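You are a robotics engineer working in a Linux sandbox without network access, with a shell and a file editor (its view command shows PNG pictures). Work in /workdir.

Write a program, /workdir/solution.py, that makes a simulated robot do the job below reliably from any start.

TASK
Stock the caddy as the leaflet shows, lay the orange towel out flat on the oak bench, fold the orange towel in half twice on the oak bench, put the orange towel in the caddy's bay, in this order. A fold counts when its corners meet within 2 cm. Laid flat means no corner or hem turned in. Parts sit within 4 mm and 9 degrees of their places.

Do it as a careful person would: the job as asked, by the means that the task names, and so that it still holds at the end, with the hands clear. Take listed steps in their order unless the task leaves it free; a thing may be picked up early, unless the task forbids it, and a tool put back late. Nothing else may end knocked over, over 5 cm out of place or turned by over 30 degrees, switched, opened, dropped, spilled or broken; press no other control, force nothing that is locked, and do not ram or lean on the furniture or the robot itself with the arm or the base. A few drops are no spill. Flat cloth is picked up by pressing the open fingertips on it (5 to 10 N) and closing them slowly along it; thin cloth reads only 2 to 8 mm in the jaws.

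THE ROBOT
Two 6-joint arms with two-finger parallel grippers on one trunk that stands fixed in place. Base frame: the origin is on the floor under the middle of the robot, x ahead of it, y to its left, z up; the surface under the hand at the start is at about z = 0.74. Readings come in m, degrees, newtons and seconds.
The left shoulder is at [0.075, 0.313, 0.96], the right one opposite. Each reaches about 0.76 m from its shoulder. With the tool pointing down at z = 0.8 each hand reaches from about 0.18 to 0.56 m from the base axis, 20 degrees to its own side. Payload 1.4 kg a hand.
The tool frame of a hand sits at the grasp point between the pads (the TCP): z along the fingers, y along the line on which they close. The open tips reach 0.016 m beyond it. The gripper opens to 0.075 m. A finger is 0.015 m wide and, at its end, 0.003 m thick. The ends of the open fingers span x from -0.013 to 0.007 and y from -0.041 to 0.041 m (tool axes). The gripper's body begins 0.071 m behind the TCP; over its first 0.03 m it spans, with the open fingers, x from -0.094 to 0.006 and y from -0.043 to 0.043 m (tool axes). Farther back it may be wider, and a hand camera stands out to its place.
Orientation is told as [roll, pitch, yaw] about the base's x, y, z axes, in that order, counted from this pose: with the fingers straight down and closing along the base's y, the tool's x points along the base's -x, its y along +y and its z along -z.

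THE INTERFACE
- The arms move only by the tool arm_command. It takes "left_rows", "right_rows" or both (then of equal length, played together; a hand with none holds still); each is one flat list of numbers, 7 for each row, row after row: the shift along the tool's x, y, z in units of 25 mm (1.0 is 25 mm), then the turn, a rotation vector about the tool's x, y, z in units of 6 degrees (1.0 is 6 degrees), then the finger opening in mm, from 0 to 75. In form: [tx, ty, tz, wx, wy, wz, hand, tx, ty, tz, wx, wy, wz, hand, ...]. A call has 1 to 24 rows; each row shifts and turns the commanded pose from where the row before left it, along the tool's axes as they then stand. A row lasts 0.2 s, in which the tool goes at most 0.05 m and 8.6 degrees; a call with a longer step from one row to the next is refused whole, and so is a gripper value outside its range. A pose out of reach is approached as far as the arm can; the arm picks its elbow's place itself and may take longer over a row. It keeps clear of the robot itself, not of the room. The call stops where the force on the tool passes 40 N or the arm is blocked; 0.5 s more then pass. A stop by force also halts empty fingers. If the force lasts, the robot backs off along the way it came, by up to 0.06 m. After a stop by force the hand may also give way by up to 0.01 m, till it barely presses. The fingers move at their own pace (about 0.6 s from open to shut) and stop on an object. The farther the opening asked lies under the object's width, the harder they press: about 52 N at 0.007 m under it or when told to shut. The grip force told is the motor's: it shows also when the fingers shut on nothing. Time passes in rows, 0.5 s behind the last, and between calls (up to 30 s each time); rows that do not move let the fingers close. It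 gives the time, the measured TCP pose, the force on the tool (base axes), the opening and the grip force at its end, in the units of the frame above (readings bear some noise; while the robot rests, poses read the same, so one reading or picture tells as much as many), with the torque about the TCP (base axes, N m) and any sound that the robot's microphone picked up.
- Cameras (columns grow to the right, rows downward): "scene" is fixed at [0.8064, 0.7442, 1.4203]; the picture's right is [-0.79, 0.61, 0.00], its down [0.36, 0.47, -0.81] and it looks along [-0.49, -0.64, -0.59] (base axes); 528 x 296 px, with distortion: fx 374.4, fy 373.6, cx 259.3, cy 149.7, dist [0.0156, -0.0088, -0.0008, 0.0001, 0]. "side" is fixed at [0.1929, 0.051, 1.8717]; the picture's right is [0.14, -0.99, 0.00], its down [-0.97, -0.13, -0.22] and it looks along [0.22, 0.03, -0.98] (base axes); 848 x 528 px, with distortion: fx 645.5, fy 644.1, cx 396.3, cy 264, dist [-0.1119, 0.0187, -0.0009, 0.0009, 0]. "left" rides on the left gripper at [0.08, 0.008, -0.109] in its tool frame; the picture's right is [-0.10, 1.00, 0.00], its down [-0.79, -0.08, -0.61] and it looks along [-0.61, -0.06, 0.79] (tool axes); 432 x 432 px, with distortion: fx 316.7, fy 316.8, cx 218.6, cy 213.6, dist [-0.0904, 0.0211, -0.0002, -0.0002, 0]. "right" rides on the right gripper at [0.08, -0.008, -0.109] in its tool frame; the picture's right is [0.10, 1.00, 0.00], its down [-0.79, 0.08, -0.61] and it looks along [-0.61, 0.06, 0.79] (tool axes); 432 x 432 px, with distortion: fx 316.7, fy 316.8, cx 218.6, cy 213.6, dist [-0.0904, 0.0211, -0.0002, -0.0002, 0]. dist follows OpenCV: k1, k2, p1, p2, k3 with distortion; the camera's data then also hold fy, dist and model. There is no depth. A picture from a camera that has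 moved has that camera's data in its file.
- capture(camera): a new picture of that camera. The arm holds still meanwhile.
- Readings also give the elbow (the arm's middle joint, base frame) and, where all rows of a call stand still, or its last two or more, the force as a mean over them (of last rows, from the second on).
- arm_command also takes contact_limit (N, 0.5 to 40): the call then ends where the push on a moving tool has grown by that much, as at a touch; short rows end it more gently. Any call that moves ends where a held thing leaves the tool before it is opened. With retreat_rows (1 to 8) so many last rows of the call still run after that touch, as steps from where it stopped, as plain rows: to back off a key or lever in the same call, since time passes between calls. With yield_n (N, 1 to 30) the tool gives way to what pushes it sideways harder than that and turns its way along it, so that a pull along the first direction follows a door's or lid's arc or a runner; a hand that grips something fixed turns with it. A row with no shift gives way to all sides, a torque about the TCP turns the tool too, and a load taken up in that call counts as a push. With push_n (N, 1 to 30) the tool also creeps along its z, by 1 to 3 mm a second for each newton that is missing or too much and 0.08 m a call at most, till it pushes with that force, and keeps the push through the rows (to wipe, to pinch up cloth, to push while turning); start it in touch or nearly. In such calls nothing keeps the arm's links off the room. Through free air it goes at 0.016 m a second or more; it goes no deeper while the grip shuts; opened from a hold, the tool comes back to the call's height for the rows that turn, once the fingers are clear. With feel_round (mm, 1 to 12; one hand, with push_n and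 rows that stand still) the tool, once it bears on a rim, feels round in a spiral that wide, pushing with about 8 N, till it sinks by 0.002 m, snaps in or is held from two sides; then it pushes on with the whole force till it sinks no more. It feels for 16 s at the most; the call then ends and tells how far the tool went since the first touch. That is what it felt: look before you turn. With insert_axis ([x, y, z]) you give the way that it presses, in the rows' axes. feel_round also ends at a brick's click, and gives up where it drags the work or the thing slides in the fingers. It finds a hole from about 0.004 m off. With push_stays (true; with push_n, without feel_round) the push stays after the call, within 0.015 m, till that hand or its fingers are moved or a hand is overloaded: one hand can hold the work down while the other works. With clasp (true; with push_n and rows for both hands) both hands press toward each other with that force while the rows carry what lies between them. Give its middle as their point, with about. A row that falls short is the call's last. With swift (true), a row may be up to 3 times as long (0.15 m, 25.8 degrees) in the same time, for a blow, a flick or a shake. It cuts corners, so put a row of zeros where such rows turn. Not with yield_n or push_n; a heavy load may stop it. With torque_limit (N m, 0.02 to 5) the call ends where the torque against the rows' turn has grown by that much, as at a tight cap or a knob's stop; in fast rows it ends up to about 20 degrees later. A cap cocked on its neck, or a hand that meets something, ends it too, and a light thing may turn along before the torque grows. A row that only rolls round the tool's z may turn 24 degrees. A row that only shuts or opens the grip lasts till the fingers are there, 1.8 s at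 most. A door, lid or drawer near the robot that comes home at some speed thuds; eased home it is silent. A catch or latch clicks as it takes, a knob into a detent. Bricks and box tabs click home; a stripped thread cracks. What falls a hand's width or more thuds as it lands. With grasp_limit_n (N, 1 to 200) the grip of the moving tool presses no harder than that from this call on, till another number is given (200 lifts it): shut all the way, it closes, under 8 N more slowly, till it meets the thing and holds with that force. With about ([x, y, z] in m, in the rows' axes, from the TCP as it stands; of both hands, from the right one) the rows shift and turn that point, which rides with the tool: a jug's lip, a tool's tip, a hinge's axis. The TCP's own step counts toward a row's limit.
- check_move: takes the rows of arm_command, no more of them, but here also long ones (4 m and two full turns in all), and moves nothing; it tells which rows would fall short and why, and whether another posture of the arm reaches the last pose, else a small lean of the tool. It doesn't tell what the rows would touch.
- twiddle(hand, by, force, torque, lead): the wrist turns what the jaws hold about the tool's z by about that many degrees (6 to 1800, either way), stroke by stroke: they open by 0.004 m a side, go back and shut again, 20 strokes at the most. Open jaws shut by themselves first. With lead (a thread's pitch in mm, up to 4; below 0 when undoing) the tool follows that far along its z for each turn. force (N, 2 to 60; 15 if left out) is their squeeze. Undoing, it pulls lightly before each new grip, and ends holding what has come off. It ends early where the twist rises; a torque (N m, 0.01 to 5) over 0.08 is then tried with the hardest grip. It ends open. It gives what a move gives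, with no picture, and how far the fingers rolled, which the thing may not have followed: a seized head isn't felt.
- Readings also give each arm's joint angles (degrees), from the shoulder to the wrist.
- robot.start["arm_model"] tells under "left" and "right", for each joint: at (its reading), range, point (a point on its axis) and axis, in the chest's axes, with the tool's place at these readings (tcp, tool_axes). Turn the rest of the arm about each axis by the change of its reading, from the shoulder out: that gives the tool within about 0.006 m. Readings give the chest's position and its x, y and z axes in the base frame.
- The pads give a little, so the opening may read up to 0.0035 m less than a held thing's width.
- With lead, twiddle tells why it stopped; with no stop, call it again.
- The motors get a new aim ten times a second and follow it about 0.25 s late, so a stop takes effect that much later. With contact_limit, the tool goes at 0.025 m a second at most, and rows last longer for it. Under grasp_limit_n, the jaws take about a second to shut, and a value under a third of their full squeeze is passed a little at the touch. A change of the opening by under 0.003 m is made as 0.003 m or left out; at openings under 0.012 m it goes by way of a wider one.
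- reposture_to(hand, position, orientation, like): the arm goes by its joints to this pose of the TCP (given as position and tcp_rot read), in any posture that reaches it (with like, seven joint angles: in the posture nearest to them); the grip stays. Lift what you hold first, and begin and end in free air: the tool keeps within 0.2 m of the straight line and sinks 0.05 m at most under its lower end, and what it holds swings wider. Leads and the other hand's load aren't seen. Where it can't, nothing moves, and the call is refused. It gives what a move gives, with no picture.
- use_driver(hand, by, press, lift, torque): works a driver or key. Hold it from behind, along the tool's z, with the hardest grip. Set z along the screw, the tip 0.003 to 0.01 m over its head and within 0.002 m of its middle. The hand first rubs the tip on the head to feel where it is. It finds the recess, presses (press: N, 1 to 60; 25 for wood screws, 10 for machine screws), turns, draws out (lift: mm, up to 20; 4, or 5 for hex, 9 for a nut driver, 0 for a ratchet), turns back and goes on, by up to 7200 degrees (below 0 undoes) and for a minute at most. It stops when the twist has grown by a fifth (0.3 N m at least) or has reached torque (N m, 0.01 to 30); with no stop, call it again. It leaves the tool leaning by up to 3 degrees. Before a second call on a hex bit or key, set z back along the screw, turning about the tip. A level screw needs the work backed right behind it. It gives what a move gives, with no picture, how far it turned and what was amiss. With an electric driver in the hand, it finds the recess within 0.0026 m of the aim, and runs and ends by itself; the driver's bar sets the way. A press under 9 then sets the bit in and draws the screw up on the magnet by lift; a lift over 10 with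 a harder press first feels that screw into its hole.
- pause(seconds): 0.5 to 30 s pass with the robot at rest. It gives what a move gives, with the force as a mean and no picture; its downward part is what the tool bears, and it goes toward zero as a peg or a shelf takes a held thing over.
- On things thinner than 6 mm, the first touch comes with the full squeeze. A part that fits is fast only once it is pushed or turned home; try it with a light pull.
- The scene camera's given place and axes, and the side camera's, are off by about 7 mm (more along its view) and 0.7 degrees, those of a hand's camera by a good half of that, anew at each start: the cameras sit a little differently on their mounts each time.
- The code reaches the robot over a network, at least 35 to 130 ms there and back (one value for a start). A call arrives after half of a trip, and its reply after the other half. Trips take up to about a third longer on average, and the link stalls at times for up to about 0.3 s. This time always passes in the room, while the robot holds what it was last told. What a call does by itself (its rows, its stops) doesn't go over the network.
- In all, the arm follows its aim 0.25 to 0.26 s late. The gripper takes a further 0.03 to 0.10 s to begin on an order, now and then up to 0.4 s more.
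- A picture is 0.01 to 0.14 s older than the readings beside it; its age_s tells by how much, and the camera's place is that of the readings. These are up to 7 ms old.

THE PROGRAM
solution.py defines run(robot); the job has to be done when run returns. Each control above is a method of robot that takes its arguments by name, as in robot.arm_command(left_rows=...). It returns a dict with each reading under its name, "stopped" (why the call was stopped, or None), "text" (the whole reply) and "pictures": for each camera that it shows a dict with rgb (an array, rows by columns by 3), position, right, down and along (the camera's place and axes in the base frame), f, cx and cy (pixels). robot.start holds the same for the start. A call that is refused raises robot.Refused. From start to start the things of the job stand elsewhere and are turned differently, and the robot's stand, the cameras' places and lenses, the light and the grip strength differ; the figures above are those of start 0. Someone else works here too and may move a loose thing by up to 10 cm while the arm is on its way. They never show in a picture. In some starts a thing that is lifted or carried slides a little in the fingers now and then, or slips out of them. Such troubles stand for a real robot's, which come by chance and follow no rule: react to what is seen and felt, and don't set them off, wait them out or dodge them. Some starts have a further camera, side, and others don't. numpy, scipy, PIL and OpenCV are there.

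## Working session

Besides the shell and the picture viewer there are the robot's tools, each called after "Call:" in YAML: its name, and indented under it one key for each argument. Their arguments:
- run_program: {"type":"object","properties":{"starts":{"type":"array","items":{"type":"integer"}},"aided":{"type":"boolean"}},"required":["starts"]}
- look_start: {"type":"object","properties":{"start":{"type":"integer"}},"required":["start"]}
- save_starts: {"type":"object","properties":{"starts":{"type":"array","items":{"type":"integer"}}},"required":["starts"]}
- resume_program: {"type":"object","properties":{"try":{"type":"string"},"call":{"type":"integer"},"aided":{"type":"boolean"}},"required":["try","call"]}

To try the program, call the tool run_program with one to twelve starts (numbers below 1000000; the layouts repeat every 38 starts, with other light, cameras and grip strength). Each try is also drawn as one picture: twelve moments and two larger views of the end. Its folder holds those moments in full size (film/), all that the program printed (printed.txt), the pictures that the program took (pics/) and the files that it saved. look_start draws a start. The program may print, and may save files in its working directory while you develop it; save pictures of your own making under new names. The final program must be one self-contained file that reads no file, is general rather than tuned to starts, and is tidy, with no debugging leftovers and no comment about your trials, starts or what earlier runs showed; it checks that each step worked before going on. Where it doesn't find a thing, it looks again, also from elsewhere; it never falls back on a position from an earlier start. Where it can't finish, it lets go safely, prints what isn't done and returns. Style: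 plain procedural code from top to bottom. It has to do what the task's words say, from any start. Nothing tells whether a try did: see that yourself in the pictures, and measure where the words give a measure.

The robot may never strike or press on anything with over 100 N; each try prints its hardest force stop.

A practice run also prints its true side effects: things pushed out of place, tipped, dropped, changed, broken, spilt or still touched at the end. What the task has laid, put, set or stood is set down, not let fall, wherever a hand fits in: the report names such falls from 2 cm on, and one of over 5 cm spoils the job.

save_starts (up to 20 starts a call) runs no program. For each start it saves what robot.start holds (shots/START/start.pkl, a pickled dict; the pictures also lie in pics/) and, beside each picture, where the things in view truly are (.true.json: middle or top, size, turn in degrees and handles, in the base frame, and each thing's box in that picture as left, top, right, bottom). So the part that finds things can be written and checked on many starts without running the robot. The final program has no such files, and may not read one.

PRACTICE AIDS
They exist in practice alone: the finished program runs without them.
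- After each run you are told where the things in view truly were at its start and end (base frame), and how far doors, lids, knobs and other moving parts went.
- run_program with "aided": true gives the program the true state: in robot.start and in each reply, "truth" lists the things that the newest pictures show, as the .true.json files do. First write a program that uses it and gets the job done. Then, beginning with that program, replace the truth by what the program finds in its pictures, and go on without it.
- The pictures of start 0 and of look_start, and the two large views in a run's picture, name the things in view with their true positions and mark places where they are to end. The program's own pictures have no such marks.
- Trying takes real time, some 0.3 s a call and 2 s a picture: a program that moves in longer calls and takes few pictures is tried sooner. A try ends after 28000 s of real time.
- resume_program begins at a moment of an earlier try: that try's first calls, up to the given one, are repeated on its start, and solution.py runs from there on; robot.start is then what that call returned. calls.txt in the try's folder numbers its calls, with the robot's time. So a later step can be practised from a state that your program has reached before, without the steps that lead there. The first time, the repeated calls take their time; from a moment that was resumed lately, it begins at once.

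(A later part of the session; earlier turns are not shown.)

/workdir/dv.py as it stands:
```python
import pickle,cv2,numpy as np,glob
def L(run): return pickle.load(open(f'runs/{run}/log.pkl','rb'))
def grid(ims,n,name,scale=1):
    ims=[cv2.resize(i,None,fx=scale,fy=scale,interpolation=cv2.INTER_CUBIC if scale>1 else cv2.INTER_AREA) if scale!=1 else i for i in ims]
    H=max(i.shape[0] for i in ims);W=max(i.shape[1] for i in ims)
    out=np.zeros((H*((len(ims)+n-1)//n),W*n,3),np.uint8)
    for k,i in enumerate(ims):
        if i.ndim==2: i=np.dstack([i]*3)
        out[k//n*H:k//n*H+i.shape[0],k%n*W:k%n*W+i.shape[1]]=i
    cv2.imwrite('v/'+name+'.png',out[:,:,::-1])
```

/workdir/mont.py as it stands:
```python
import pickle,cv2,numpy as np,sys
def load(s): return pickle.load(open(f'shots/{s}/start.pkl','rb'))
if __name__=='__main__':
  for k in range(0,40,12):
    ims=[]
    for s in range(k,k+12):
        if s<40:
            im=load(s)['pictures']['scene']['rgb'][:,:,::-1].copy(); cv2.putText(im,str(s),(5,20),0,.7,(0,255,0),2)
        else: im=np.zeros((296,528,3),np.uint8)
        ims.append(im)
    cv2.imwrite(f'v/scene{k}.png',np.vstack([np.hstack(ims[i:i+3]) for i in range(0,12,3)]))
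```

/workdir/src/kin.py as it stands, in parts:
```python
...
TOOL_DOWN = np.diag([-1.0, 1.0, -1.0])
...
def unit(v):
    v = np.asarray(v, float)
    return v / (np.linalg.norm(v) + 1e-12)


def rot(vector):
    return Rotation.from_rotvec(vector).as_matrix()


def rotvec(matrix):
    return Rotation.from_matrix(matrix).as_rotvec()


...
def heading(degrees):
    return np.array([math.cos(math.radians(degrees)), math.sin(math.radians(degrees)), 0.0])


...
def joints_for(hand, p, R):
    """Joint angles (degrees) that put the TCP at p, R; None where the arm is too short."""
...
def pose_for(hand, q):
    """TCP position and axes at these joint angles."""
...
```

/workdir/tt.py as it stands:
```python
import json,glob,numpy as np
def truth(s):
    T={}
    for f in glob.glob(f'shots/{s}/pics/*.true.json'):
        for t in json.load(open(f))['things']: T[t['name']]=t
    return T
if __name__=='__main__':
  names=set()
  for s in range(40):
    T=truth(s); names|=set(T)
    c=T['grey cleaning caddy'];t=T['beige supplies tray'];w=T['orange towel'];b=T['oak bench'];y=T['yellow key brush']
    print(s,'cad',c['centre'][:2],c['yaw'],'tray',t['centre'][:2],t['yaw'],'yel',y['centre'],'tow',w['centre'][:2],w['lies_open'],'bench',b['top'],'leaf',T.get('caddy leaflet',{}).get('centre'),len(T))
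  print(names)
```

View /workdir/v/a.png

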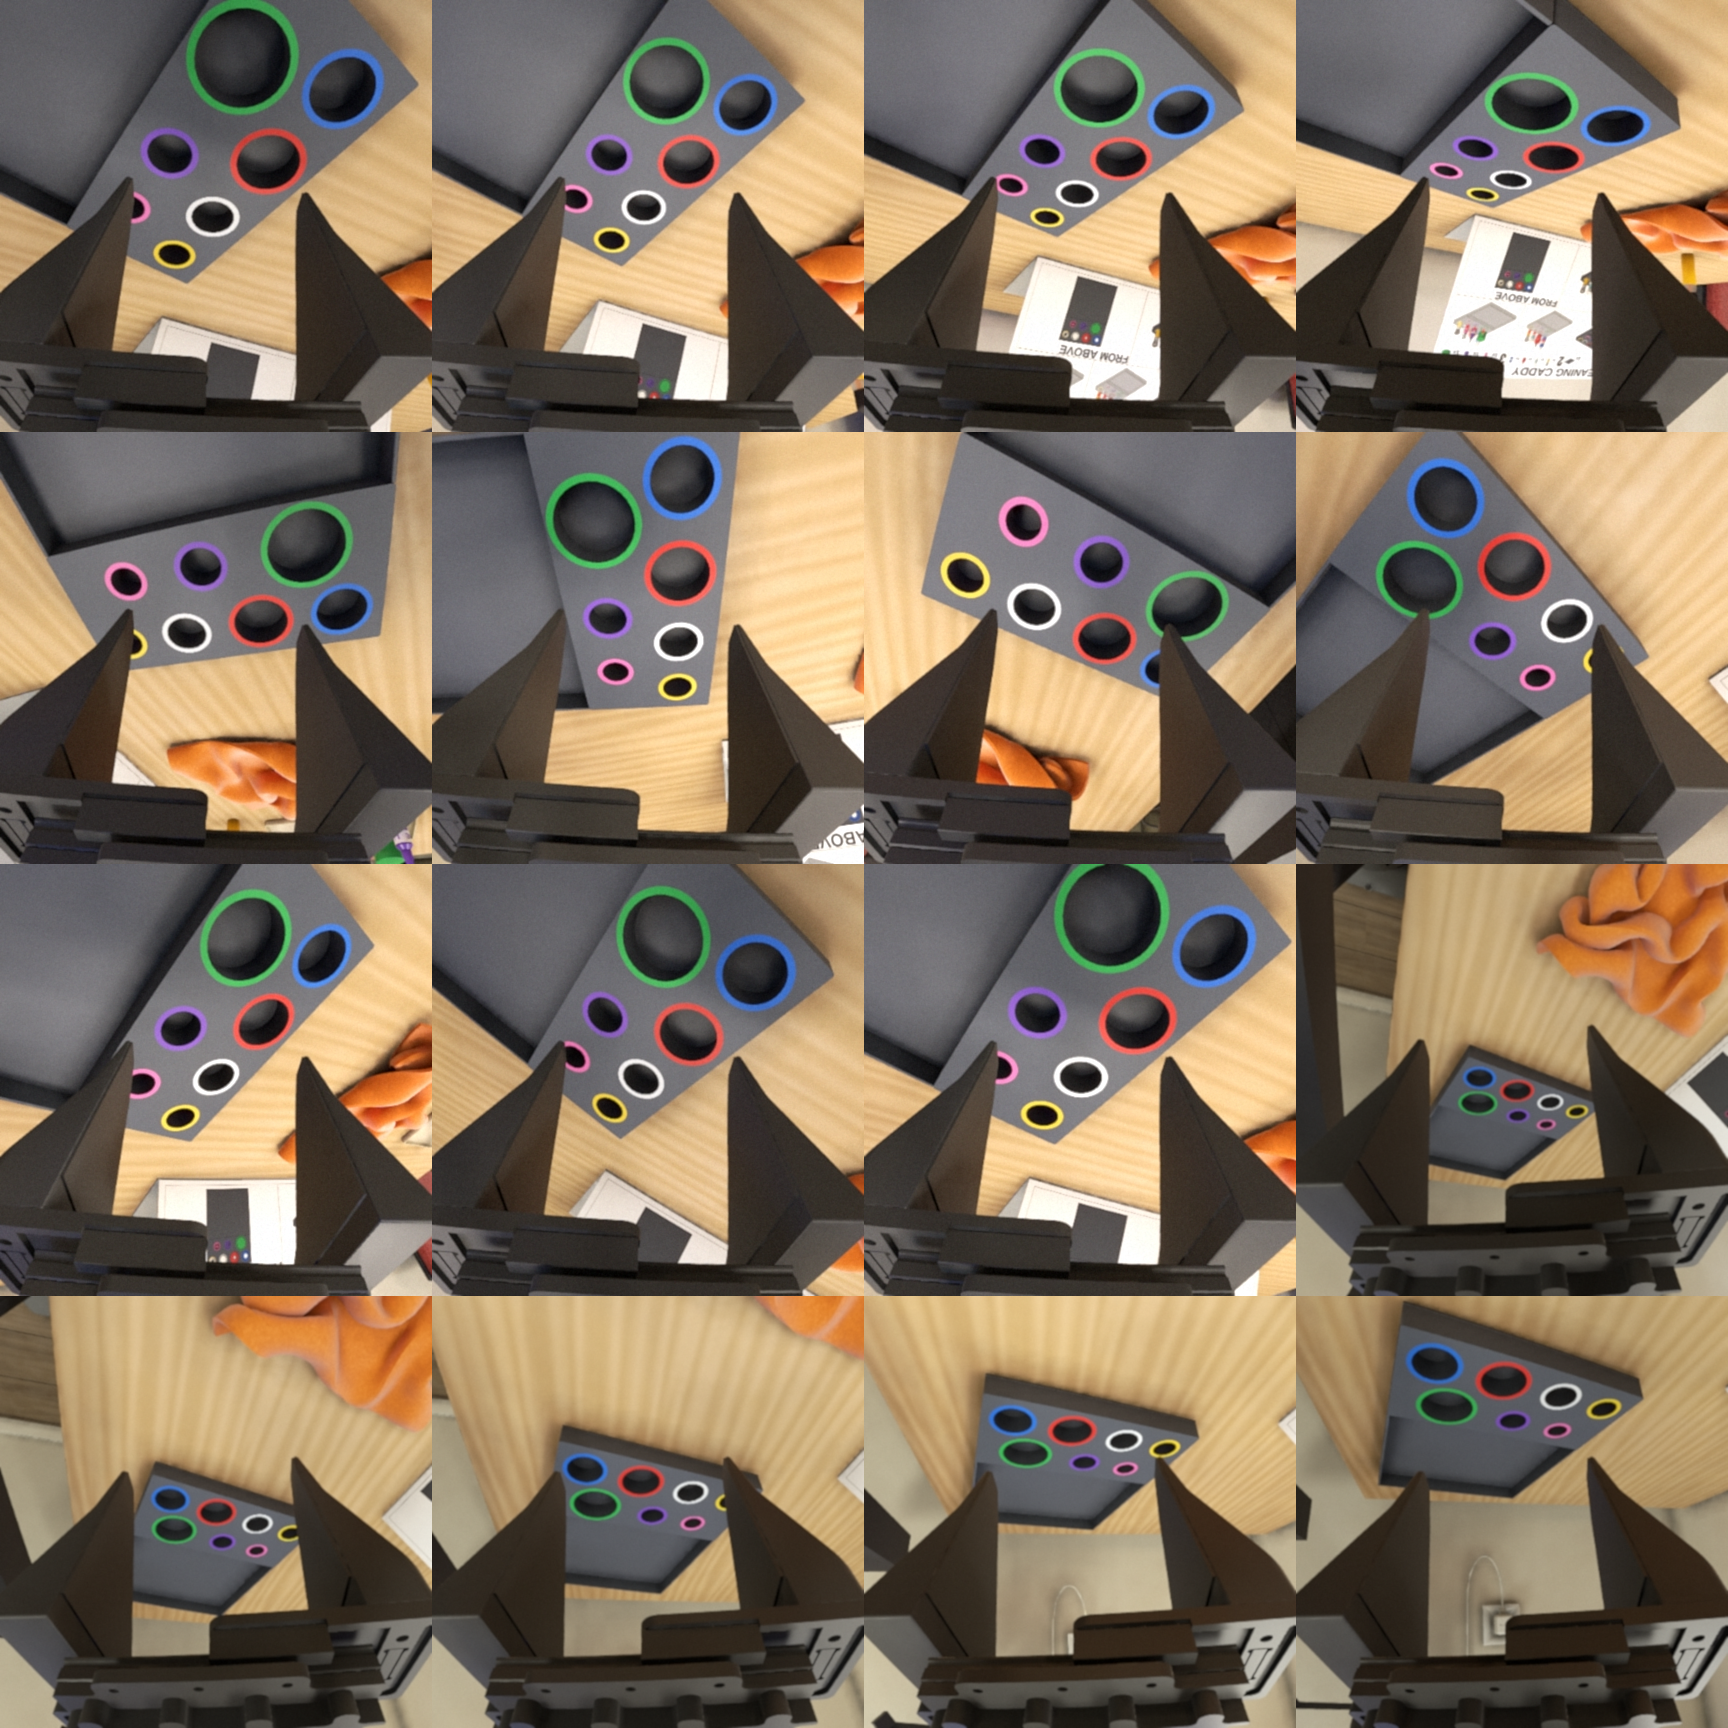

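```bash
cd /workdir; cat > src/cam.py <<'E'


# ---------------------------------------------------------------- cameras
# A view is a dict: rgb, K, dist, and the camera's place t and axes R (columns right, down, along).

def view_of(picture):
    R = np.column_stack([picture["right"], picture["down"], picture["along"]])
    K = np.array([[picture["f"], 0, picture["cx"]], [0, picture.get("fy", picture["f"]), picture["cy"]], [0, 0, 1.0]])
    return {"rgb": np.ascontiguousarray(picture["rgb"]), "K": K, "dist": np.array(picture.get("dist", np.zeros(5)), float),
            "t": np.array(picture["position"], float), "R": rot(rotvec(R))}


def project(view, points):
    """Pixels of points; points behind the camera or far outside its field give -10000."""
    c = (np.asarray(points, float) - view["t"]) @ view["R"]
    depth = np.maximum(c[..., 2], 1e-6)
    x, y = c[..., 0] / depth, c[..., 1] / depth
    r2 = np.minimum(x * x + y * y, 100.0)
    k1, k2, p1, p2, k3 = view["dist"]
    gain = 1 + r2 * (k1 + r2 * (k2 + r2 * k3))
    K = view["K"]
    u = K[0, 0] * (x * gain + 2 * p1 * x * y + p2 * (r2 + 2 * x * x)) + K[0, 2]
    v = K[1, 1] * (y * gain + p1 * (r2 + 2 * y * y) + 2 * p2 * x * y) + K[1, 2]
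    return np.where(((c[..., 2] > 0.01) & (r2 < 2.0))[..., None], np.stack([u, v], -1), -10000.0)


def rays(view, pixels):
    flat = cv2.undistortPoints(np.asarray(pixels, np.float64).reshape(-1, 1, 2), view["K"], view["dist"]).reshape(-1, 2)
    d = np.column_stack([flat, np.ones(len(flat))]) @ view["R"].T
    return d / np.linalg.norm(d, axis=1, keepdims=True)


def on_level(view, pixels, z):
    """Where the pixels' rays meet the level z."""
    d = rays(view, pixels)
    return view["t"] + d * ((z - view["t"][2]) / np.minimum(d[:, 2], -1e-3))[:, None]


def sample(image, pixels):
    pixels = np.asarray(pixels, np.float32)
    flat = pixels.reshape(-1, pixels.shape[-2], 2) if pixels.ndim > 2 else pixels.reshape(-1, 1, 2)
    values = cv2.remap(image, flat[..., 0], flat[..., 1], cv2.INTER_LINEAR, borderMode=cv2.BORDER_CONSTANT, borderValue=0)
    return values.reshape(pixels.shape[:-1] + image.shape[2:])
E
cat > t1.py <<'E'
exec(open('src/kin.py').read());exec(open('src/cam.py').read())
from dv import *
from mont import load
from tt import truth
# average top view of caddy from hand-eye-free fixed cameras
gx,gy=np.meshgrid(np.arange(-0.15,0.15,0.0005),np.arange(0.19,-0.19,-0.0005))
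ims=[]
for s,c in((4,'side'),(6,'side'),(10,'side'),(18,'side')):
    T=truth(s)['grey cleaning caddy']; v=view_of(load(s)['pictures'][c])
    P=np.array([*T['centre'][:2],0.768])+gx[...,None]*heading(T['yaw'])+gy[...,None]*heading(T['yaw']+90)
    ims.append(sample(v['rgb'],project(v,P)))
l=L('004_start0');T=truth(0)['grey cleaning caddy']
for e in [l[1],l[5],l[6],l[14]]:
    v=view_of(e['pic']);P=np.array([*T['centre'][:2],0.768])+gx[...,None]*heading(T['yaw'])+gy[...,None]*heading(T['yaw']+90)
    ims.append(sample(v['rgb'],project(v,P)))
for i in ims: cv2.rectangle(i,(60,52),(540,708),(0,255,0),1)
grid(ims,4,'a',0.7)
E
python3 t1.py
```

```text
(no output)
```

View /workdir/v/a.png

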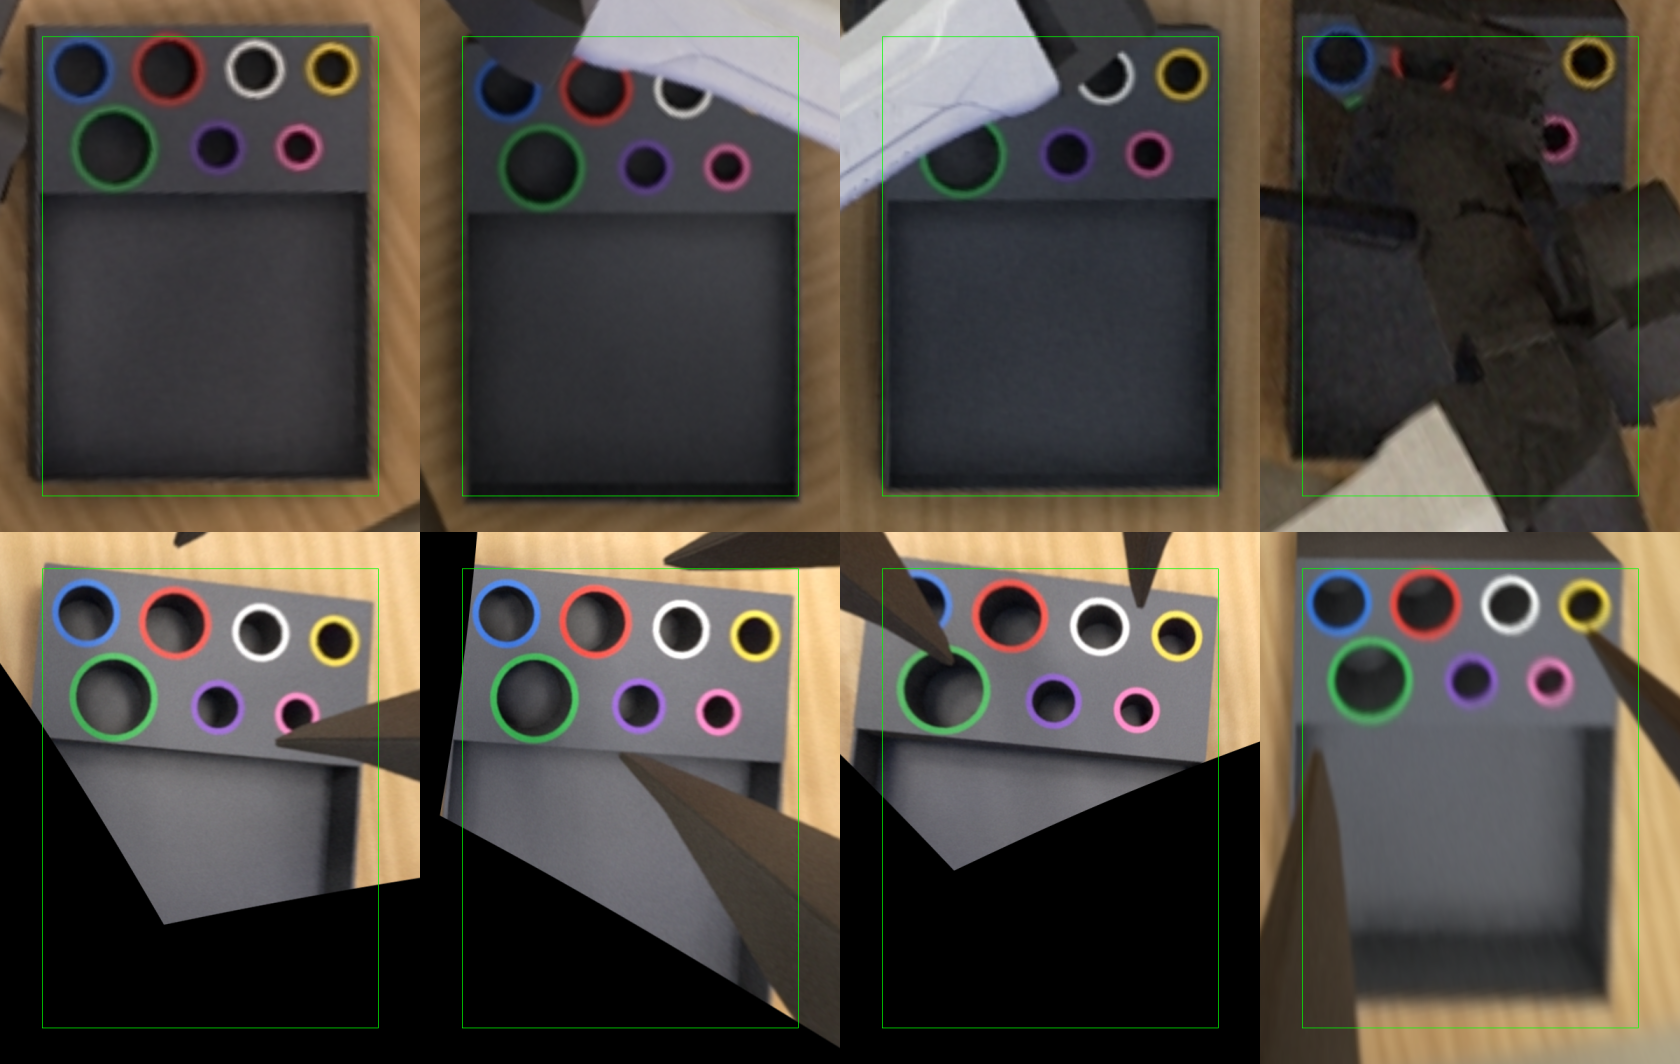

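```bash
cd /workdir; cat > ba.py <<'E'
exec(open('src/kin.py').read());exec(open('src/cam.py').read())
from dv import *
from tt import truth
from scipy.sparse import lil_matrix
RING={'blue':(-.0886,.134,.021),'red':(-.0257,.134,.024),'white':(.0364,.134,.019),'yellow':(.0907,.134,.0165),'green':(-.0643,.0776,.029),'purple':(.0093,.0776,.0165),'pink':(.067,.0776,.0143)}
HUE={'blue':(98,118),'red':(174,6),'yellow':(21,33),'green':(50,85),'purple':(124,145),'pink':(152,173)}
def score(rgb,n):
    f=rgb.astype(np.float32)
    if n=='white': return f.min(2)
    hsv=cv2.cvtColor(rgb,cv2.COLOR_RGB2HSV); a,b=HUE[n]; h=hsv[...,0]
    ok=((h>=a)&(h<=b)) if a<b else ((h>=a)|(h<=b))
    return ((f.max(2)-f.min(2))*ok*(hsv[...,1]>60)).astype(np.float32)
def cad(T): 
    return np.array([*T['centre'][:2],0.768]),rot([0,0,np.radians(T['yaw'])])
def init(v,T):
    o,Rc=cad(T); obj=[];img=[]
    for n in ('blue','red','green','purple','pink','yellow'):
        m=(score(v['rgb'],n)>40).astype(np.uint8)
        N,lab,st,ce=cv2.connectedComponentsWithStats(m)
        P=o+Rc@[RING[n][0],RING[n][1],0]; best=None
        for k in range(1,N):
            if st[k,4]<40: continue
            yy,xx=np.nonzero(lab==k); w=on_level(v,np.c_[xx,yy],0.768)[:,:2]
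            s=np.linalg.lstsq(np.c_[2*w,np.ones(len(w))],(w**2).sum(1),rcond=None)[0]; r=np.sqrt(s[2]+s[:2]@s[:2])
            d=np.linalg.norm(s[:2]-P[:2])
            if d<0.05 and abs(r/RING[n][2]-1)<0.2 and (best is None or st[k,4]>best[0]): best=(st[k,4],s[:2])
        if best: obj.append(P); img.append(project(v,[*best[1],0.768]))
    if len(obj)<4: return None
    f=lambda x:np.r_[(project(dict(v,t=v['t']+x[:3],R=rot(x[3:])@v['R']),obj)-img).ravel(),x[:3]/.02,x[3:]/.1]
    x=least_squares(f,np.zeros(6),loss='soft_l1').x
    return dict(v,t=v['t']+x[:3],R=rot(x[3:])@v['R'])
def ridge(v,T):
    o,Rc=cad(T); out=[]
    f=v['rgb'].astype(np.float32)
    a=np.radians(np.arange(0,360,10)); s=np.arange(-0.005,0.00501,0.00025)
    for i,(n,(x,y,r)) in enumerate(RING.items()):
        d=np.c_[np.cos(a),np.sin(a),0*a]
        P=o+(np.array([x,y,0])+d[:,None]*(r+s)[None,:,None])@Rc.T
        uv=project(v,P); c=sample(f,uv)
        if n=='white': g=np.maximum(c.min(2)-np.median(c[:,-3:].min(2)),0)
        else:
            col=np.median(c[:,17:24].reshape(-1,3),0); col=unit(col-col.mean()); g=c@col
        for k in range(len(a)):
            pk=g[k].max()
            if pk<0.6*np.median(g.max(1)) or max(g[k,0],g[k,-1])>0.3*pk or uv[k].min()<2 or uv[k].max()>429: continue
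            j=np.nonzero(g[k]>pk/2)[0]; j0,j1=j[0],j[-1]
            e0=j0-(g[k,j0]-pk/2)/(g[k,j0]-g[k,j0-1]); e1=j1+(g[k,j1]-pk/2)/(g[k,j1]-g[k,j1+1])
            m=(e0+e1)/2
            out.append((i,np.interp(m,range(41),uv[k,:,0]),np.interp(m,range(41),uv[k,:,1]),(e1-e0)*.00025))
    return np.array(out)
def res(v,T,obs,G):
    o,Rc=cad(T); w=(on_level(v,obs[:,1:3],0.768)-o)@Rc; g=G[obs[:,0].astype(int)]
    return (np.linalg.norm(w[:,:2]-g[:,:2],axis=1)-g[:,2])*1000
def mv(v,x): return dict(v,t=v['t']+x[:3],R=rot(x[3:])@v['R'])
if __name__=='__main__':
    D=[]
    for s in (0,4,5,10,14,17):
        T=truth(s)['grey cleaning caddy']
        for e in L(f'004_start{s}'):
            if e['tag']!='caddy': continue
            v0=view_of(e['pic']); v=init(v0,T)
            if v is None: print('no',s); continue
            D.append(dict(s=s,T=T,v0=v0,v=v,e=e))
    for it in range(3):
        G=np.array(list(RING.values()))
        for d in D:
            for k in range(2):
                d['obs']=ridge(d['v'],d['T'])
                d['v']=mv(d['v'],least_squares(lambda x:res(mv(d['v'],x),d['T'],d['obs'],G),np.zeros(6),loss='cauchy',f_scale=0.3,x_scale=[.001]*3+[.005]*3).x)
        DD=[d for d in D if d['e']['cam']=='right']
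        n=sum(len(d['obs']) for d in DD); sp=lil_matrix((n+21,21+6*len(DD))); sp[:,:21]=1; i=0
        for k,d in enumerate(DD): sp[i:i+len(d['obs']),21+6*k:27+6*k]=1; i+=len(d['obs'])
        f=lambda x:np.concatenate([res(mv(d['v'],x[21+6*k:27+6*k]),d['T'],d['obs'],G+x[:21].reshape(7,3)) for k,d in enumerate(DD)]+[x[:21]*300])
        r=least_squares(f,np.zeros(21+6*len(DD)),jac_sparsity=sp,loss='cauchy',f_scale=0.3,x_scale=.001,max_nfev=30)
        G=G+r.x[:21].reshape(7,3); RING={n:tuple(g) for n,g in zip(RING,G)}
        print(np.round(G*1000,2),np.median(abs(r.fun)))
    ob=np.vstack([d['obs'] for d in DD]); print([round(np.median(ob[ob[:,0]==i,3])*1000,2) for i in range(7)])
    for d in D:
        d['v']=mv(d['v'],least_squares(lambda x:res(mv(d['v'],x),d['T'],d['obs'],G),np.zeros(6),loss='cauchy',f_scale=0.3,x_scale=[.001]*3+[.005]*3).x)
    pickle.dump(D,open('D.pkl','wb'))
E
time python3 ba.py; cat > t1.py <<'E'
from ba import *
D=pickle.load(open('D.pkl','rb'))
np.set_printoptions(suppress=True,linewidth=200)
for d in D:
    if d['s'] not in (0,10): continue
    h=d['e']['cam']; r=d['e']['read']; p=np.array(r[h+'_position']); R=Rotation.from_euler('xyz',r[h+'_tcp_rot'],degrees=True).as_matrix()@TOOL_DOWN
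    v,v0=d['v'],d['v0']; dR=v['R']@v0['R'].T; pt=v['t']+dR@(p-v0['t'])
    print(d['s'],h,np.round(joints_for(h,p,R)),'rot world',np.round(np.degrees(rotvec(dR)),1),'tool',np.round(R.T@np.degrees(rotvec(dR)),1),'tcp w',np.round((pt-p)*1000,1),'tool',np.round(R.T@(pt-p)*1000,1))
E
python3 t1.py
```

```text
no 4
no 4
no 5
no 10
no 10
no 14
no 14
no 14
no 14
no 14
no 17
[[-88.96 134.41  21.61]
 [-25.6  134.21  23.53]
 [ 36.54 134.02  18.67]
 [ 91.32 133.89  15.84]
 [-64.77  77.48  28.64]
 [  9.48  77.45  16.95]
 [ 67.38  77.42  13.79]] 0.14273292825145098
[[-89.02 134.36  21.61]
 [-25.6  134.16  23.5 ]
 [ 36.58 134.02  18.63]
 [ 91.45 133.84  15.67]
 [-64.84  77.53  28.62]
 [  9.49  77.51  16.94]
 [ 67.41  77.45  13.72]] 0.07391530951031747
[[-89.03 134.33  21.59]
 [-25.62 134.14  23.49]
 [ 36.59 134.    18.63]
 [ 91.48 133.82  15.66]
 [-64.87  77.56  28.61]
 [  9.48  77.54  16.94]
 [ 67.45  77.47  13.72]] 0.06893625022491232
[np.float64(4.68), np.float64(4.79), np.float64(4.47), np.float64(5.24), np.float64(4.59), np.float64(5.01), np.float64(5.31)]
0 right [17. 32. 93. 55. 90. -1.] rot world [ 1.1 -2.7  5.1] tool [-0.3 -2.9 -5.1] tcp w [ 0.6  4.8 -6.2] tool [-2.   4.4  6.2]
0 right [16. 24. 95. 62. 90. -1.] rot world [ 1.2 -2.7  5.1] tool [-0.4 -2.9 -5.1] tcp w [ 0.9  4.4 -5.4] tool [-2.2  4.   5.4]
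0 right [ 16.   5. 122.  38.  90.  -1.] rot world [-0.  -3.1  5.1] tool [-0.4 -2.9 -5.1] tcp w [ 1.5  4.3 -1.3] tool [-2.3  3.7  1.9]
0 right [ 15. -11. 147.  14.  91.  -2.] rot world [-1.4 -3.5  4.7] tool [-0.3 -2.9 -5.3] tcp w [1.4 4.2 2.9] tool [-3.7  3.6 -1.2]
0 right [ 16.  28.  94.  58.  90. -41.] rot world [ 1.3 -3.   4.9] tool [ 1.8 -2.8 -4.9] tcp w [ 2.8  4.6 -6.1] tool [-5.3  0.2  6.2]
0 right [16. 27. 96. 58. 90. 39.] rot world [ 1.1 -2.5  4.7] tool [-1.9 -1.9 -4.7] tcp w [-0.9  4.1 -4.5] tool [2.4 3.5 4.6]
0 right [ 17.  30.  91.  59.  90. -80.] rot world [ 1.4 -3.1  5.1] tool [ 3.2 -1.  -5.1] tcp w [ 2.6  8.2 -5.6] tool [-7.8 -3.6  5.6]
0 right [17. 27. 97. 57. 90. 80.] rot world [ 1.1 -2.4  4.6] tool [-2.6 -0.2 -4.6] tcp w [-2.1  6.5 -3.9] tool [6.7 1.1 3.9]
0 right [  3.  33.  91.  62. 109. -15.] rot world [ 0.9 -4.8  4.9] tool [ 0.5 -2.9 -6.3] tcp w [ 1.4  3.5 -8.1] tool [-2.4  0.   8.6]
0 right [30. 31. 92. 60. 71. 13.] rot world [ 1.3 -0.8  4.4] tool [-1.1 -2.5 -3.7] tcp w [-0.7  5.4 -6.2] tool [-0.8  7.1  4. ]
0 right [16. 32. 93. 54. 90. -1.] rot world [ 1.1 -2.7  5. ] tool [-0.3 -2.9 -5. ] tcp w [ 0.7  4.4 -6. ] tool [-1.8  4.   6.1]
0 left [-41.   8.  95.  67.  86.  24.] rot world [-0.1 -0.5  0.1] tool [-0.5 -0.3 -0.1] tcp w [9.2 3.5 7. ] tool [-1.7  9.9 -6.7]
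0 left [-42.  25.  81.  66.  85.  29.] rot world [ 0.  -0.3  1.2] tool [-0.5 -0.1 -1.2] tcp w [4.5 0.5 5.6] tool [-1.9  4.5 -5.4]
0 left [-43.  34.  73.  60.  82.  32.] rot world [-0.4 -0.5  1.5] tool [-0.8 -0.6 -1.3] tcp w [2.7 1.9 2.9] tool [ 0.4  3.1 -3.1]
0 left [-40.  24.  91.  40.  73.  33.] rot world [-0.3 -0.3  0.9] tool [-0.6 -0.4 -0.7] tcp w [1.2 1.9 4.4] tool [-0.8  1.6 -4.6]
0 left [-44.  25.  91.  32.  74.  23.] rot world [-0.5 -0.2  1.1] tool [-0.7 -0.6 -0.9] tcp w [0.6 3.5 3.9] tool [ 0.4  1.6 -5. ]
10 right [ 1. 44. 74. 62. 90. -0.] rot world [ 1.9  2.8 -1.1] tool [-2.   2.7  1.1] tcp w [-10.6   1.3   4.1] tool [10.5  1.6 -4.2]
10 right [ 1. 36. 76. 68. 90. -1.] rot world [ 1.9  2.9 -1.1] tool [-2.   2.9  1. ] tcp w [-11.    2.2   4.6] tool [11.   2.5 -4.6]
10 right [  1.  16. 109.  41.  90.  -1.] rot world [ 2.   3.  -0.6] tool [-1.9  2.9  1.1] tcp w [-13.5   2.4  -0.2] tool [13.   2.9 -3.2]
10 right [  1.  40.  74.  65.  90. -40.] rot world [ 2.3  2.8 -1.2] tool [-3.6  0.6  1.2] tcp w [-9.2 -7.1  2. ] tool [11.6  0.8 -2.1]
10 right [ 1. 40. 77. 65. 90. 39.] rot world [ 1.7  2.9 -1.5] tool [0.4 3.3 1.5] tcp w [-7.9  7.3  4.8] tool [10.8  0.8 -4.6]
10 right [  2.  42.  72.  67.  90. -80.] rot world [ 2.2  2.8 -0.9] tool [-3.1 -1.8  0.9] tcp w [-4.2 -8.9 -1.3] tool [9.4 2.9 1.4]
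10 right [ 2. 39. 78. 64. 90. 80.] rot world [ 1.4  2.8 -1.6] tool [2.4 2.  1.6] tcp w [-1.1  9.5  2.5] tool [ 9.5  0.9 -2.5]
10 right [-11.  44.  72.  68. 109. -14.] rot world [ 2.7  2.3 -1. ] tool [-2.7  1.8  1.7] tcp w [-9.   2.1  6. ] tool [ 8.9  4.3 -4.9]
10 right [13. 42. 73. 68. 71. 12.] rot world [ 1.2  2.9 -1.5] tool [-1.3  3.2  0.5] tcp w [-10.8   0.7   2.8] tool [10.7  0.  -3.1]
10 right [ -1. -15. 124.  50.  91.  -3.] rot world [ 1.9  2.7 -0.4] tool [-1.8  2.6  1.1] tcp w [-14.8   4.5   0.1] tool [13.7  5.1 -5.2]
10 right [ 1. 44. 74. 62. 90. -1.] rot world [ 2.   2.8 -1.3] tool [-2.1  2.7  1.3] tcp w [-10.9  -0.    3.8] tool [10.9  0.4 -3.8]
10 left [-40.   9.  94.  68.  87.  22.] rot world [-0.1  1.   0.9] tool [ 0.7  0.4 -1. ] tcp w [-1.6 10.7  8.3] tool [  8.7   3.5 -10. ]
10 left [-41.  24.  81.  66.  86.  25.] rot world [-0.3  1.1  1.2] tool [ 0.9  0.2 -1.4] tcp w [-1.1  6.9  3.6] tool [ 6.1  1.8 -4.7]
10 left [-43.  33.  74.  60.  84.  25.] rot world [-0.1  1.   0.6] tool [ 0.8  0.3 -0.8] tcp w [ 0.4 10.   2.7] tool [ 8.1  4.1 -4.9]
10 left [-40.  22.  94.  37.  77.  24.] rot world [-0.3  1.2 -0.1] tool [ 1.1  0.2 -0.5] tcp w [-1.3 10.5  0.4] tool [ 8.7  2.7 -5.4]
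10 left [-45.  24.  93.  30.  79.  16.] rot world [-0.   1.2 -0.2] tool [ 1.   0.5 -0.5] tcp w [-0.3 11.9  0.3] tool [ 8.7  4.9 -6.4]
real	0m55.538s
user	1m3.596s
sys	0m1.357s
```

```bash
cd /workdir; cat > t1.py <<'E'
from ba import *
from ba import RING
D=pickle.load(open('D.pkl','rb'))
np.set_printoptions(suppress=True,linewidth=200)
G=np.array([[-89.03,134.33,21.59],[-25.62,134.14,23.49],[36.59,134.,18.63],[91.48,133.82,15.66],[-64.87,77.56,28.61],[9.48,77.54,16.94],[67.45,77.47,13.72]])/1000
def model(d,x):
    h=d['e']['cam']; r=d['e']['read']; p=np.array(r[h+'_position']); R=Rotation.from_euler('xyz',r[h+'_tcp_rot'],degrees=True).as_matrix()@TOOL_DOWN
    q=joints_for(h,p,R); v0=d['v0']
    tc=R.T@(v0['t']-p); Rc=R.T@v0['R']
    dq=np.r_[x[6:11],0].copy()
    s1=np.sin(np.radians(q[1])); s2=np.sin(np.radians(q[1]+q[2]-13.76)); s3=np.sin(np.radians(q[1]+q[2]+q[3]))
    dq[1]+=x[11]*(s1+.6*s2+.2*s3); dq[2]+=x[12]*(s2+.35*s3); dq[3]+=x[13]*s3
    p2,R2=pose_for(h,q+dq)
    p2=p2+R2@x[:3]/1000; R2=R2@rot(np.radians(x[3:6]))
    return dict(v0,t=p2+R2@tc,R=R2@Rc),p,R
for s in (0,5,10,14,17):
  DD=[d for d in D if d['s']==s and d['e']['cam']=='right']
  for pri in ([1e-3]*5+[1e-3]*3,[1]*5+[1e-3]*3,[1]*5+[1]*3):
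    sig=np.array([10]*3+[5]*3+pri)
    f=lambda x:np.concatenate([res(model(d,x)[0],d['T'],d['obs'],G)/3 for d in DD]+[x/sig])
    r=least_squares(f,np.zeros(14),loss='soft_l1')
    e=[]
    for d in DD:
        m,p,R=model(d,r.x); v=d['v']; dR=v['R']@m['R'].T; pt=v['t']+dR@(p-m['t']); e.append(np.r_[(pt-p)*1000,np.degrees(rotvec(dR))])
    print(s,np.round(r.x,1),'rms',np.round(np.sqrt(np.mean(np.square(e),0)),2))
E
python3 t1.py; python3 -c "
from dv import *
from mont import load
ims=[]
for h in ('left','right'):
  for s in range(6): ims.append(load(s)['pictures'][h]['rgb'][150:230,100:330].copy())
for i in ims: i[::10,::10]=(0,255,0)
grid(ims,3,'a',2.5)"
```

```text
0 [-3.   6.3  9.9  1.  -3.3 -4.7  0.  -0.  -0.  -0.   0.  -0.  -0.  -0. ] rms [4.92 3.88 5.39 2.   1.13 0.77]
0 [ 5.7 -1.9  1.9  0.8 -3.  -4.4  0.7  2.4 -2.7  0.5  0.8  0.  -0.  -0. ] rms [3.06 3.02 1.85 1.53 1.27 0.59]
0 [-0.  -2.3 -2.3  0.3  0.1 -4.4  0.7 -3.   3.2 -5.   0.7  1.6  0.3 -0.3] rms [0.83 0.63 0.79 0.25 0.41 0.23]
5 [-1.4  1.   2.6  0.6  0.2  0.6 -0.  -0.  -0.  -0.  -0.  -0.  -0.   0. ] rms [1.17 1.22 1.   0.76 0.54 0.19]
5 [-1.4  0.9  2.7 -0.2  0.4  1.   0.6 -0.4  0.7 -0.7 -1.1 -0.   0.   0. ] rms [1.   1.09 0.95 0.55 0.27 0.19]
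5 [-1.4  0.8  3.3 -0.2  0.5  1.   0.6 -1.2  0.3 -0.3 -1.1  0.8  0.1  1.3] rms [0.75 1.08 0.62 0.53 0.22 0.18]
10 [ 8.1 -0.9 -5.5 -2.9  3.8  0.6  0.   0.   0.   0.   0.   0.   0.   0. ] rms [3.06 2.89 2.68 2.35 1.87 0.79]
10 [ 4.7 -0.2  0.5 -0.6  2.1  0.3 -0.8 -1.6  1.9 -0.1  2.  -0.   0.   0. ] rms [2.44 2.87 2.12 1.44 1.12 0.27]
10 [ 7.6 -0.1  3.4 -0.5  0.8  0.3 -0.8  0.9  1.6  3.3  1.9 -0.3 -3.9  3.8] rms [1.36 1.68 1.08 0.75 0.64 0.19]
14 [-1.1 -1.  -4.3  0.5  2.7  4.  -0.   0.   0.   0.  -0.  -0.   0.   0. ] rms [2.1  2.11 3.1  1.46 1.11 0.39]
14 [-3.   0.4  0.9 -0.1  2.2  4.2 -0.1 -2.4  3.2 -2.1 -0.4 -0.   0.   0. ] rms [2.44 2.49 1.6  1.28 1.16 0.28]
14 [ 0.   0.2  4.3 -0.1  0.8  4.2 -0.1 -1.2  0.1  1.2 -0.4  0.6 -0.7  3. ] rms [1.54 1.23 0.99 0.58 0.76 0.16]
17 [-7.6 -2.4  9.4  0.4  4.4 -5.8 -0.   0.   0.1  0.  -0.   0.   0.   0. ] rms [3.31 3.   2.69 2.68 1.65 0.61]
17 [-10.3  -1.8  14.8  -0.1   3.2  -4.8   0.8  -1.9   2.1  -0.4  -1.3  -0.    0.    0. ] rms [2.67 3.59 1.56 1.88 1.17 0.38]
17 [-6.1 -1.8 18.6  0.1  0.8 -4.6  0.9  1.1 -1.7  3.7 -1.4 -0.2 -1.   3.5] rms [1.18 1.44 1.   0.69 0.5  0.17]
```

View /workdir/v/a.png

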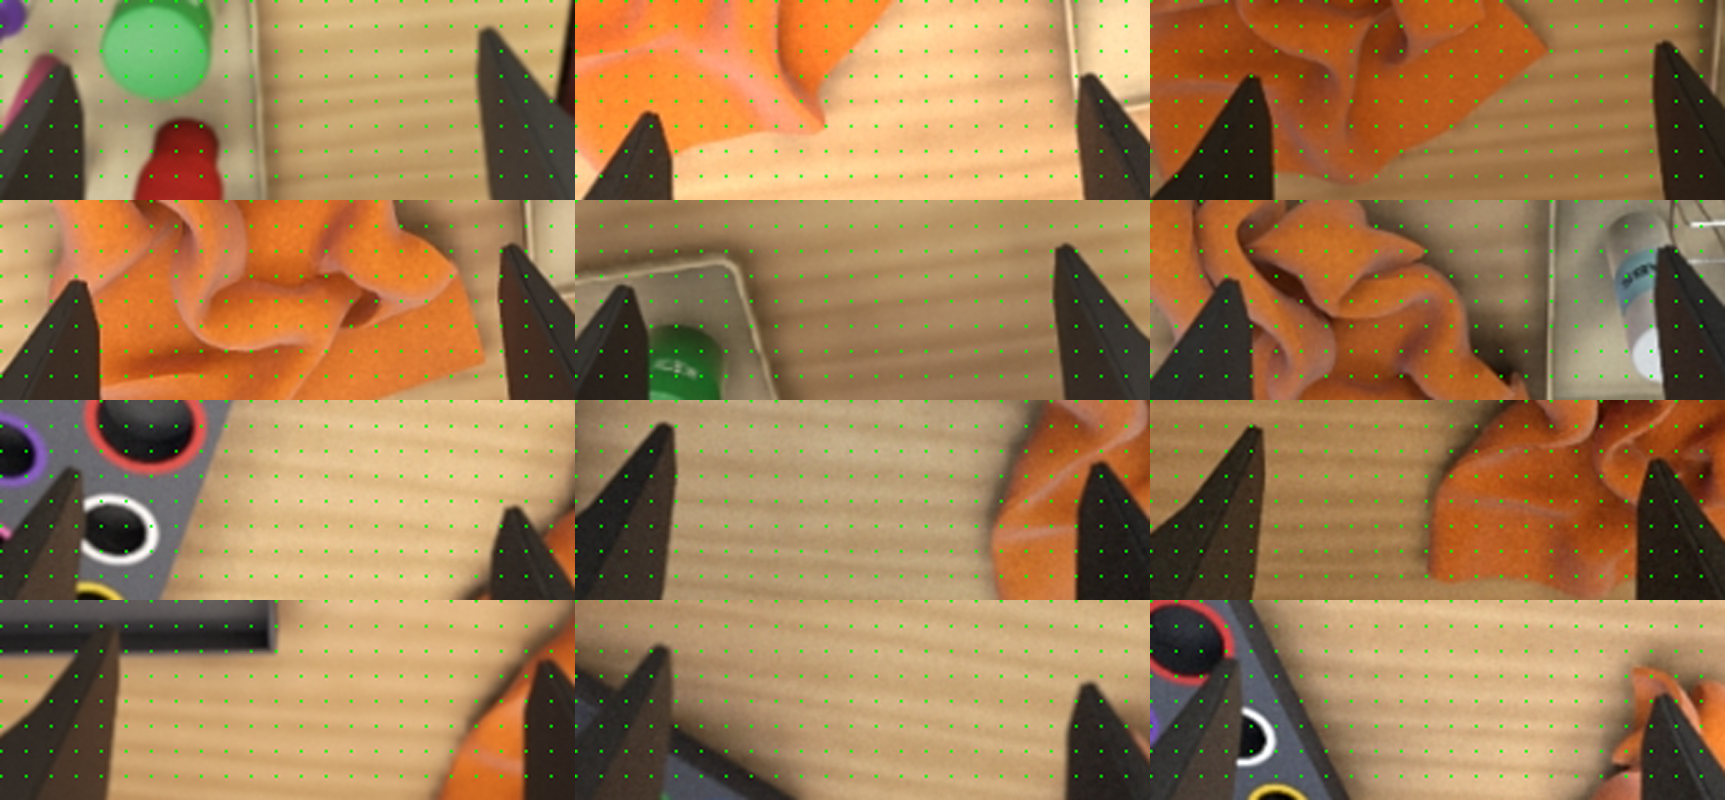

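```bash
cd /workdir; cat > t2.py <<'E'
exec(open('t1.py').read().split('for s in')[0])
def err(d,x):
    m,p,R=model(d,x); v=d['v']; dR=v['R']@m['R'].T; c=cad(d['T'])[0]+cad(d['T'])[1]@[0,.11,0]
    pt=v['t']+dR@(c-m['t']); return np.r_[(pt-c)*1000,np.degrees(rotvec(dR))]
for s in (0,5,10,14,17):
  DD=[d for d in D if d['s']==s and d['e']['cam']=='right']
  for pri in ([3]*5+[1e-3]*3,[3]*5+[1]*3):
    sig=np.array([4]*3+[.4,.4,5]+pri)
    f=lambda x:np.concatenate([err(d,x)/[.5,.5,.5,.15,.15,.15] for d in DD]+[x/sig])
    r=least_squares(f,np.zeros(14))
    e=np.array([err(d,r.x) for d in DD])
    print(s,np.round(r.x,1),'rms',np.round(np.sqrt(np.mean(np.square(e),0)),2))
  if s in(0,10): print(np.round(e,1))
E
python3 t2.py
```

```text
0 [ 0.5 -2.1 -0.9  0.4 -0.2 -4.3  0.7 -1.3  3.1 -4.5  0.7  0.  -0.  -0. ] rms [1.19 0.6  2.22 0.16 0.19 0.24]
0 [ 0.2 -2.1  0.3  0.4  0.  -4.3  0.7 -3.5  4.  -4.6  0.7  1.8 -0.7  0.9] rms [0.54 0.54 0.53 0.2  0.29 0.23]
[[-0.1  0.3 -0.2  0.1 -0.2  0.1]
 [-1.2  0.2  0.5  0.1  0.1  0.1]
 [ 0.2  0.4  0.4 -0.1  0.4  0.2]
 [ 0.9  0.5  0.9 -0.5  0.5  0.2]
 [ 0.2 -0.8 -0.4  0.1 -0.1 -0.1]
 [-0.4 -0.9  0.6 -0.1 -0.  -0.3]
 [-0.4  0.5 -0.9 -0.1 -0.2  0.1]
 [-0.1 -0.1 -0.1 -0.2 -0.2 -0.4]
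 [ 0.  -0.6 -0.7  0.1 -0.6  0.3]
 [-0.8  0.8  0.2  0.2  0.1 -0.3]
 [ 0.1 -0.2 -0.2  0.1 -0.2 -0. ]]
5 [-0.4  1.4 -0.1 -0.1 -0.1  1.2  0.7  0.6 -0.3 -0.1 -1.3 -0.   0.   0. ] rms [0.65 0.71 0.39 0.16 0.17 0.21]
5 [-0.3  1.4  2.1 -0.1 -0.1  1.2  0.7 -0.1 -0.9  0.4 -1.3  0.6  0.3  1. ] rms [0.48 0.61 0.4  0.14 0.18 0.22]
10 [ 7.7  0.9 -3.3 -0.   0.3  0.4 -0.7  1.5 -2.1  3.   2.  -0.   0.   0. ] rms [2.01 1.09 1.39 0.39 0.17 0.19]
10 [ 8.9  0.8  0.  -0.  -0.1  0.4 -0.7  2.7 -3.9  4.4  2.  -0.5  0.2  1.8] rms [1.   0.91 0.64 0.19 0.31 0.23]
[[ 0.9  0.1  0.9 -0.1  0.2  0. ]
 [-0.3  0.8  0.1 -0.1  0.3  0.1]
 [-2.5  0.7 -0.6 -0.  -0.2  0.1]
 [ 1.  -1.8  0.3  0.3  0.1 -0. ]
 [-0.2 -0.1  0.1 -0.2  0.3 -0.3]
 [ 1.   0.1 -1.   0.2  0.1  0.3]
 [ 0.9 -0.4 -0.8 -0.4  0.1 -0.4]
 [ 0.3  1.6  0.5  0.2  0.2  0.4]
 [ 0.6 -0.4  0.8 -0.2  0.1 -0.3]
 [ 0.3  0.8 -0.7 -0.2 -0.8  0.1]
 [ 0.5 -1.1  0.5  0.   0.2 -0.1]]
14 [ 0.5  0.8 -4.2  0.3  0.2  3.9 -0.3  1.  -0.9  1.1 -0.1 -0.   0.   0. ] rms [1.62 1.09 1.61 0.29 0.19 0.17]
14 [ 1.5  0.7 -1.2  0.3 -0.1  3.9 -0.3  1.6 -2.9  2.2 -0.  -0.2  0.7  1.4] rms [0.88 0.9  0.64 0.14 0.31 0.2 ]
17 [-5.1 -1.5 12.8  0.2  0.1 -4.5  1.   2.3 -3.4  3.9 -1.6 -0.   0.   0. ] rms [1.68 1.08 1.27 0.21 0.15 0.21]
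17 [-4.7 -1.6 15.4  0.2 -0.  -4.4  1.   3.4 -4.5  4.7 -1.6 -0.9  0.4  1.9] rms [0.77 0.99 0.62 0.14 0.23 0.22]
```

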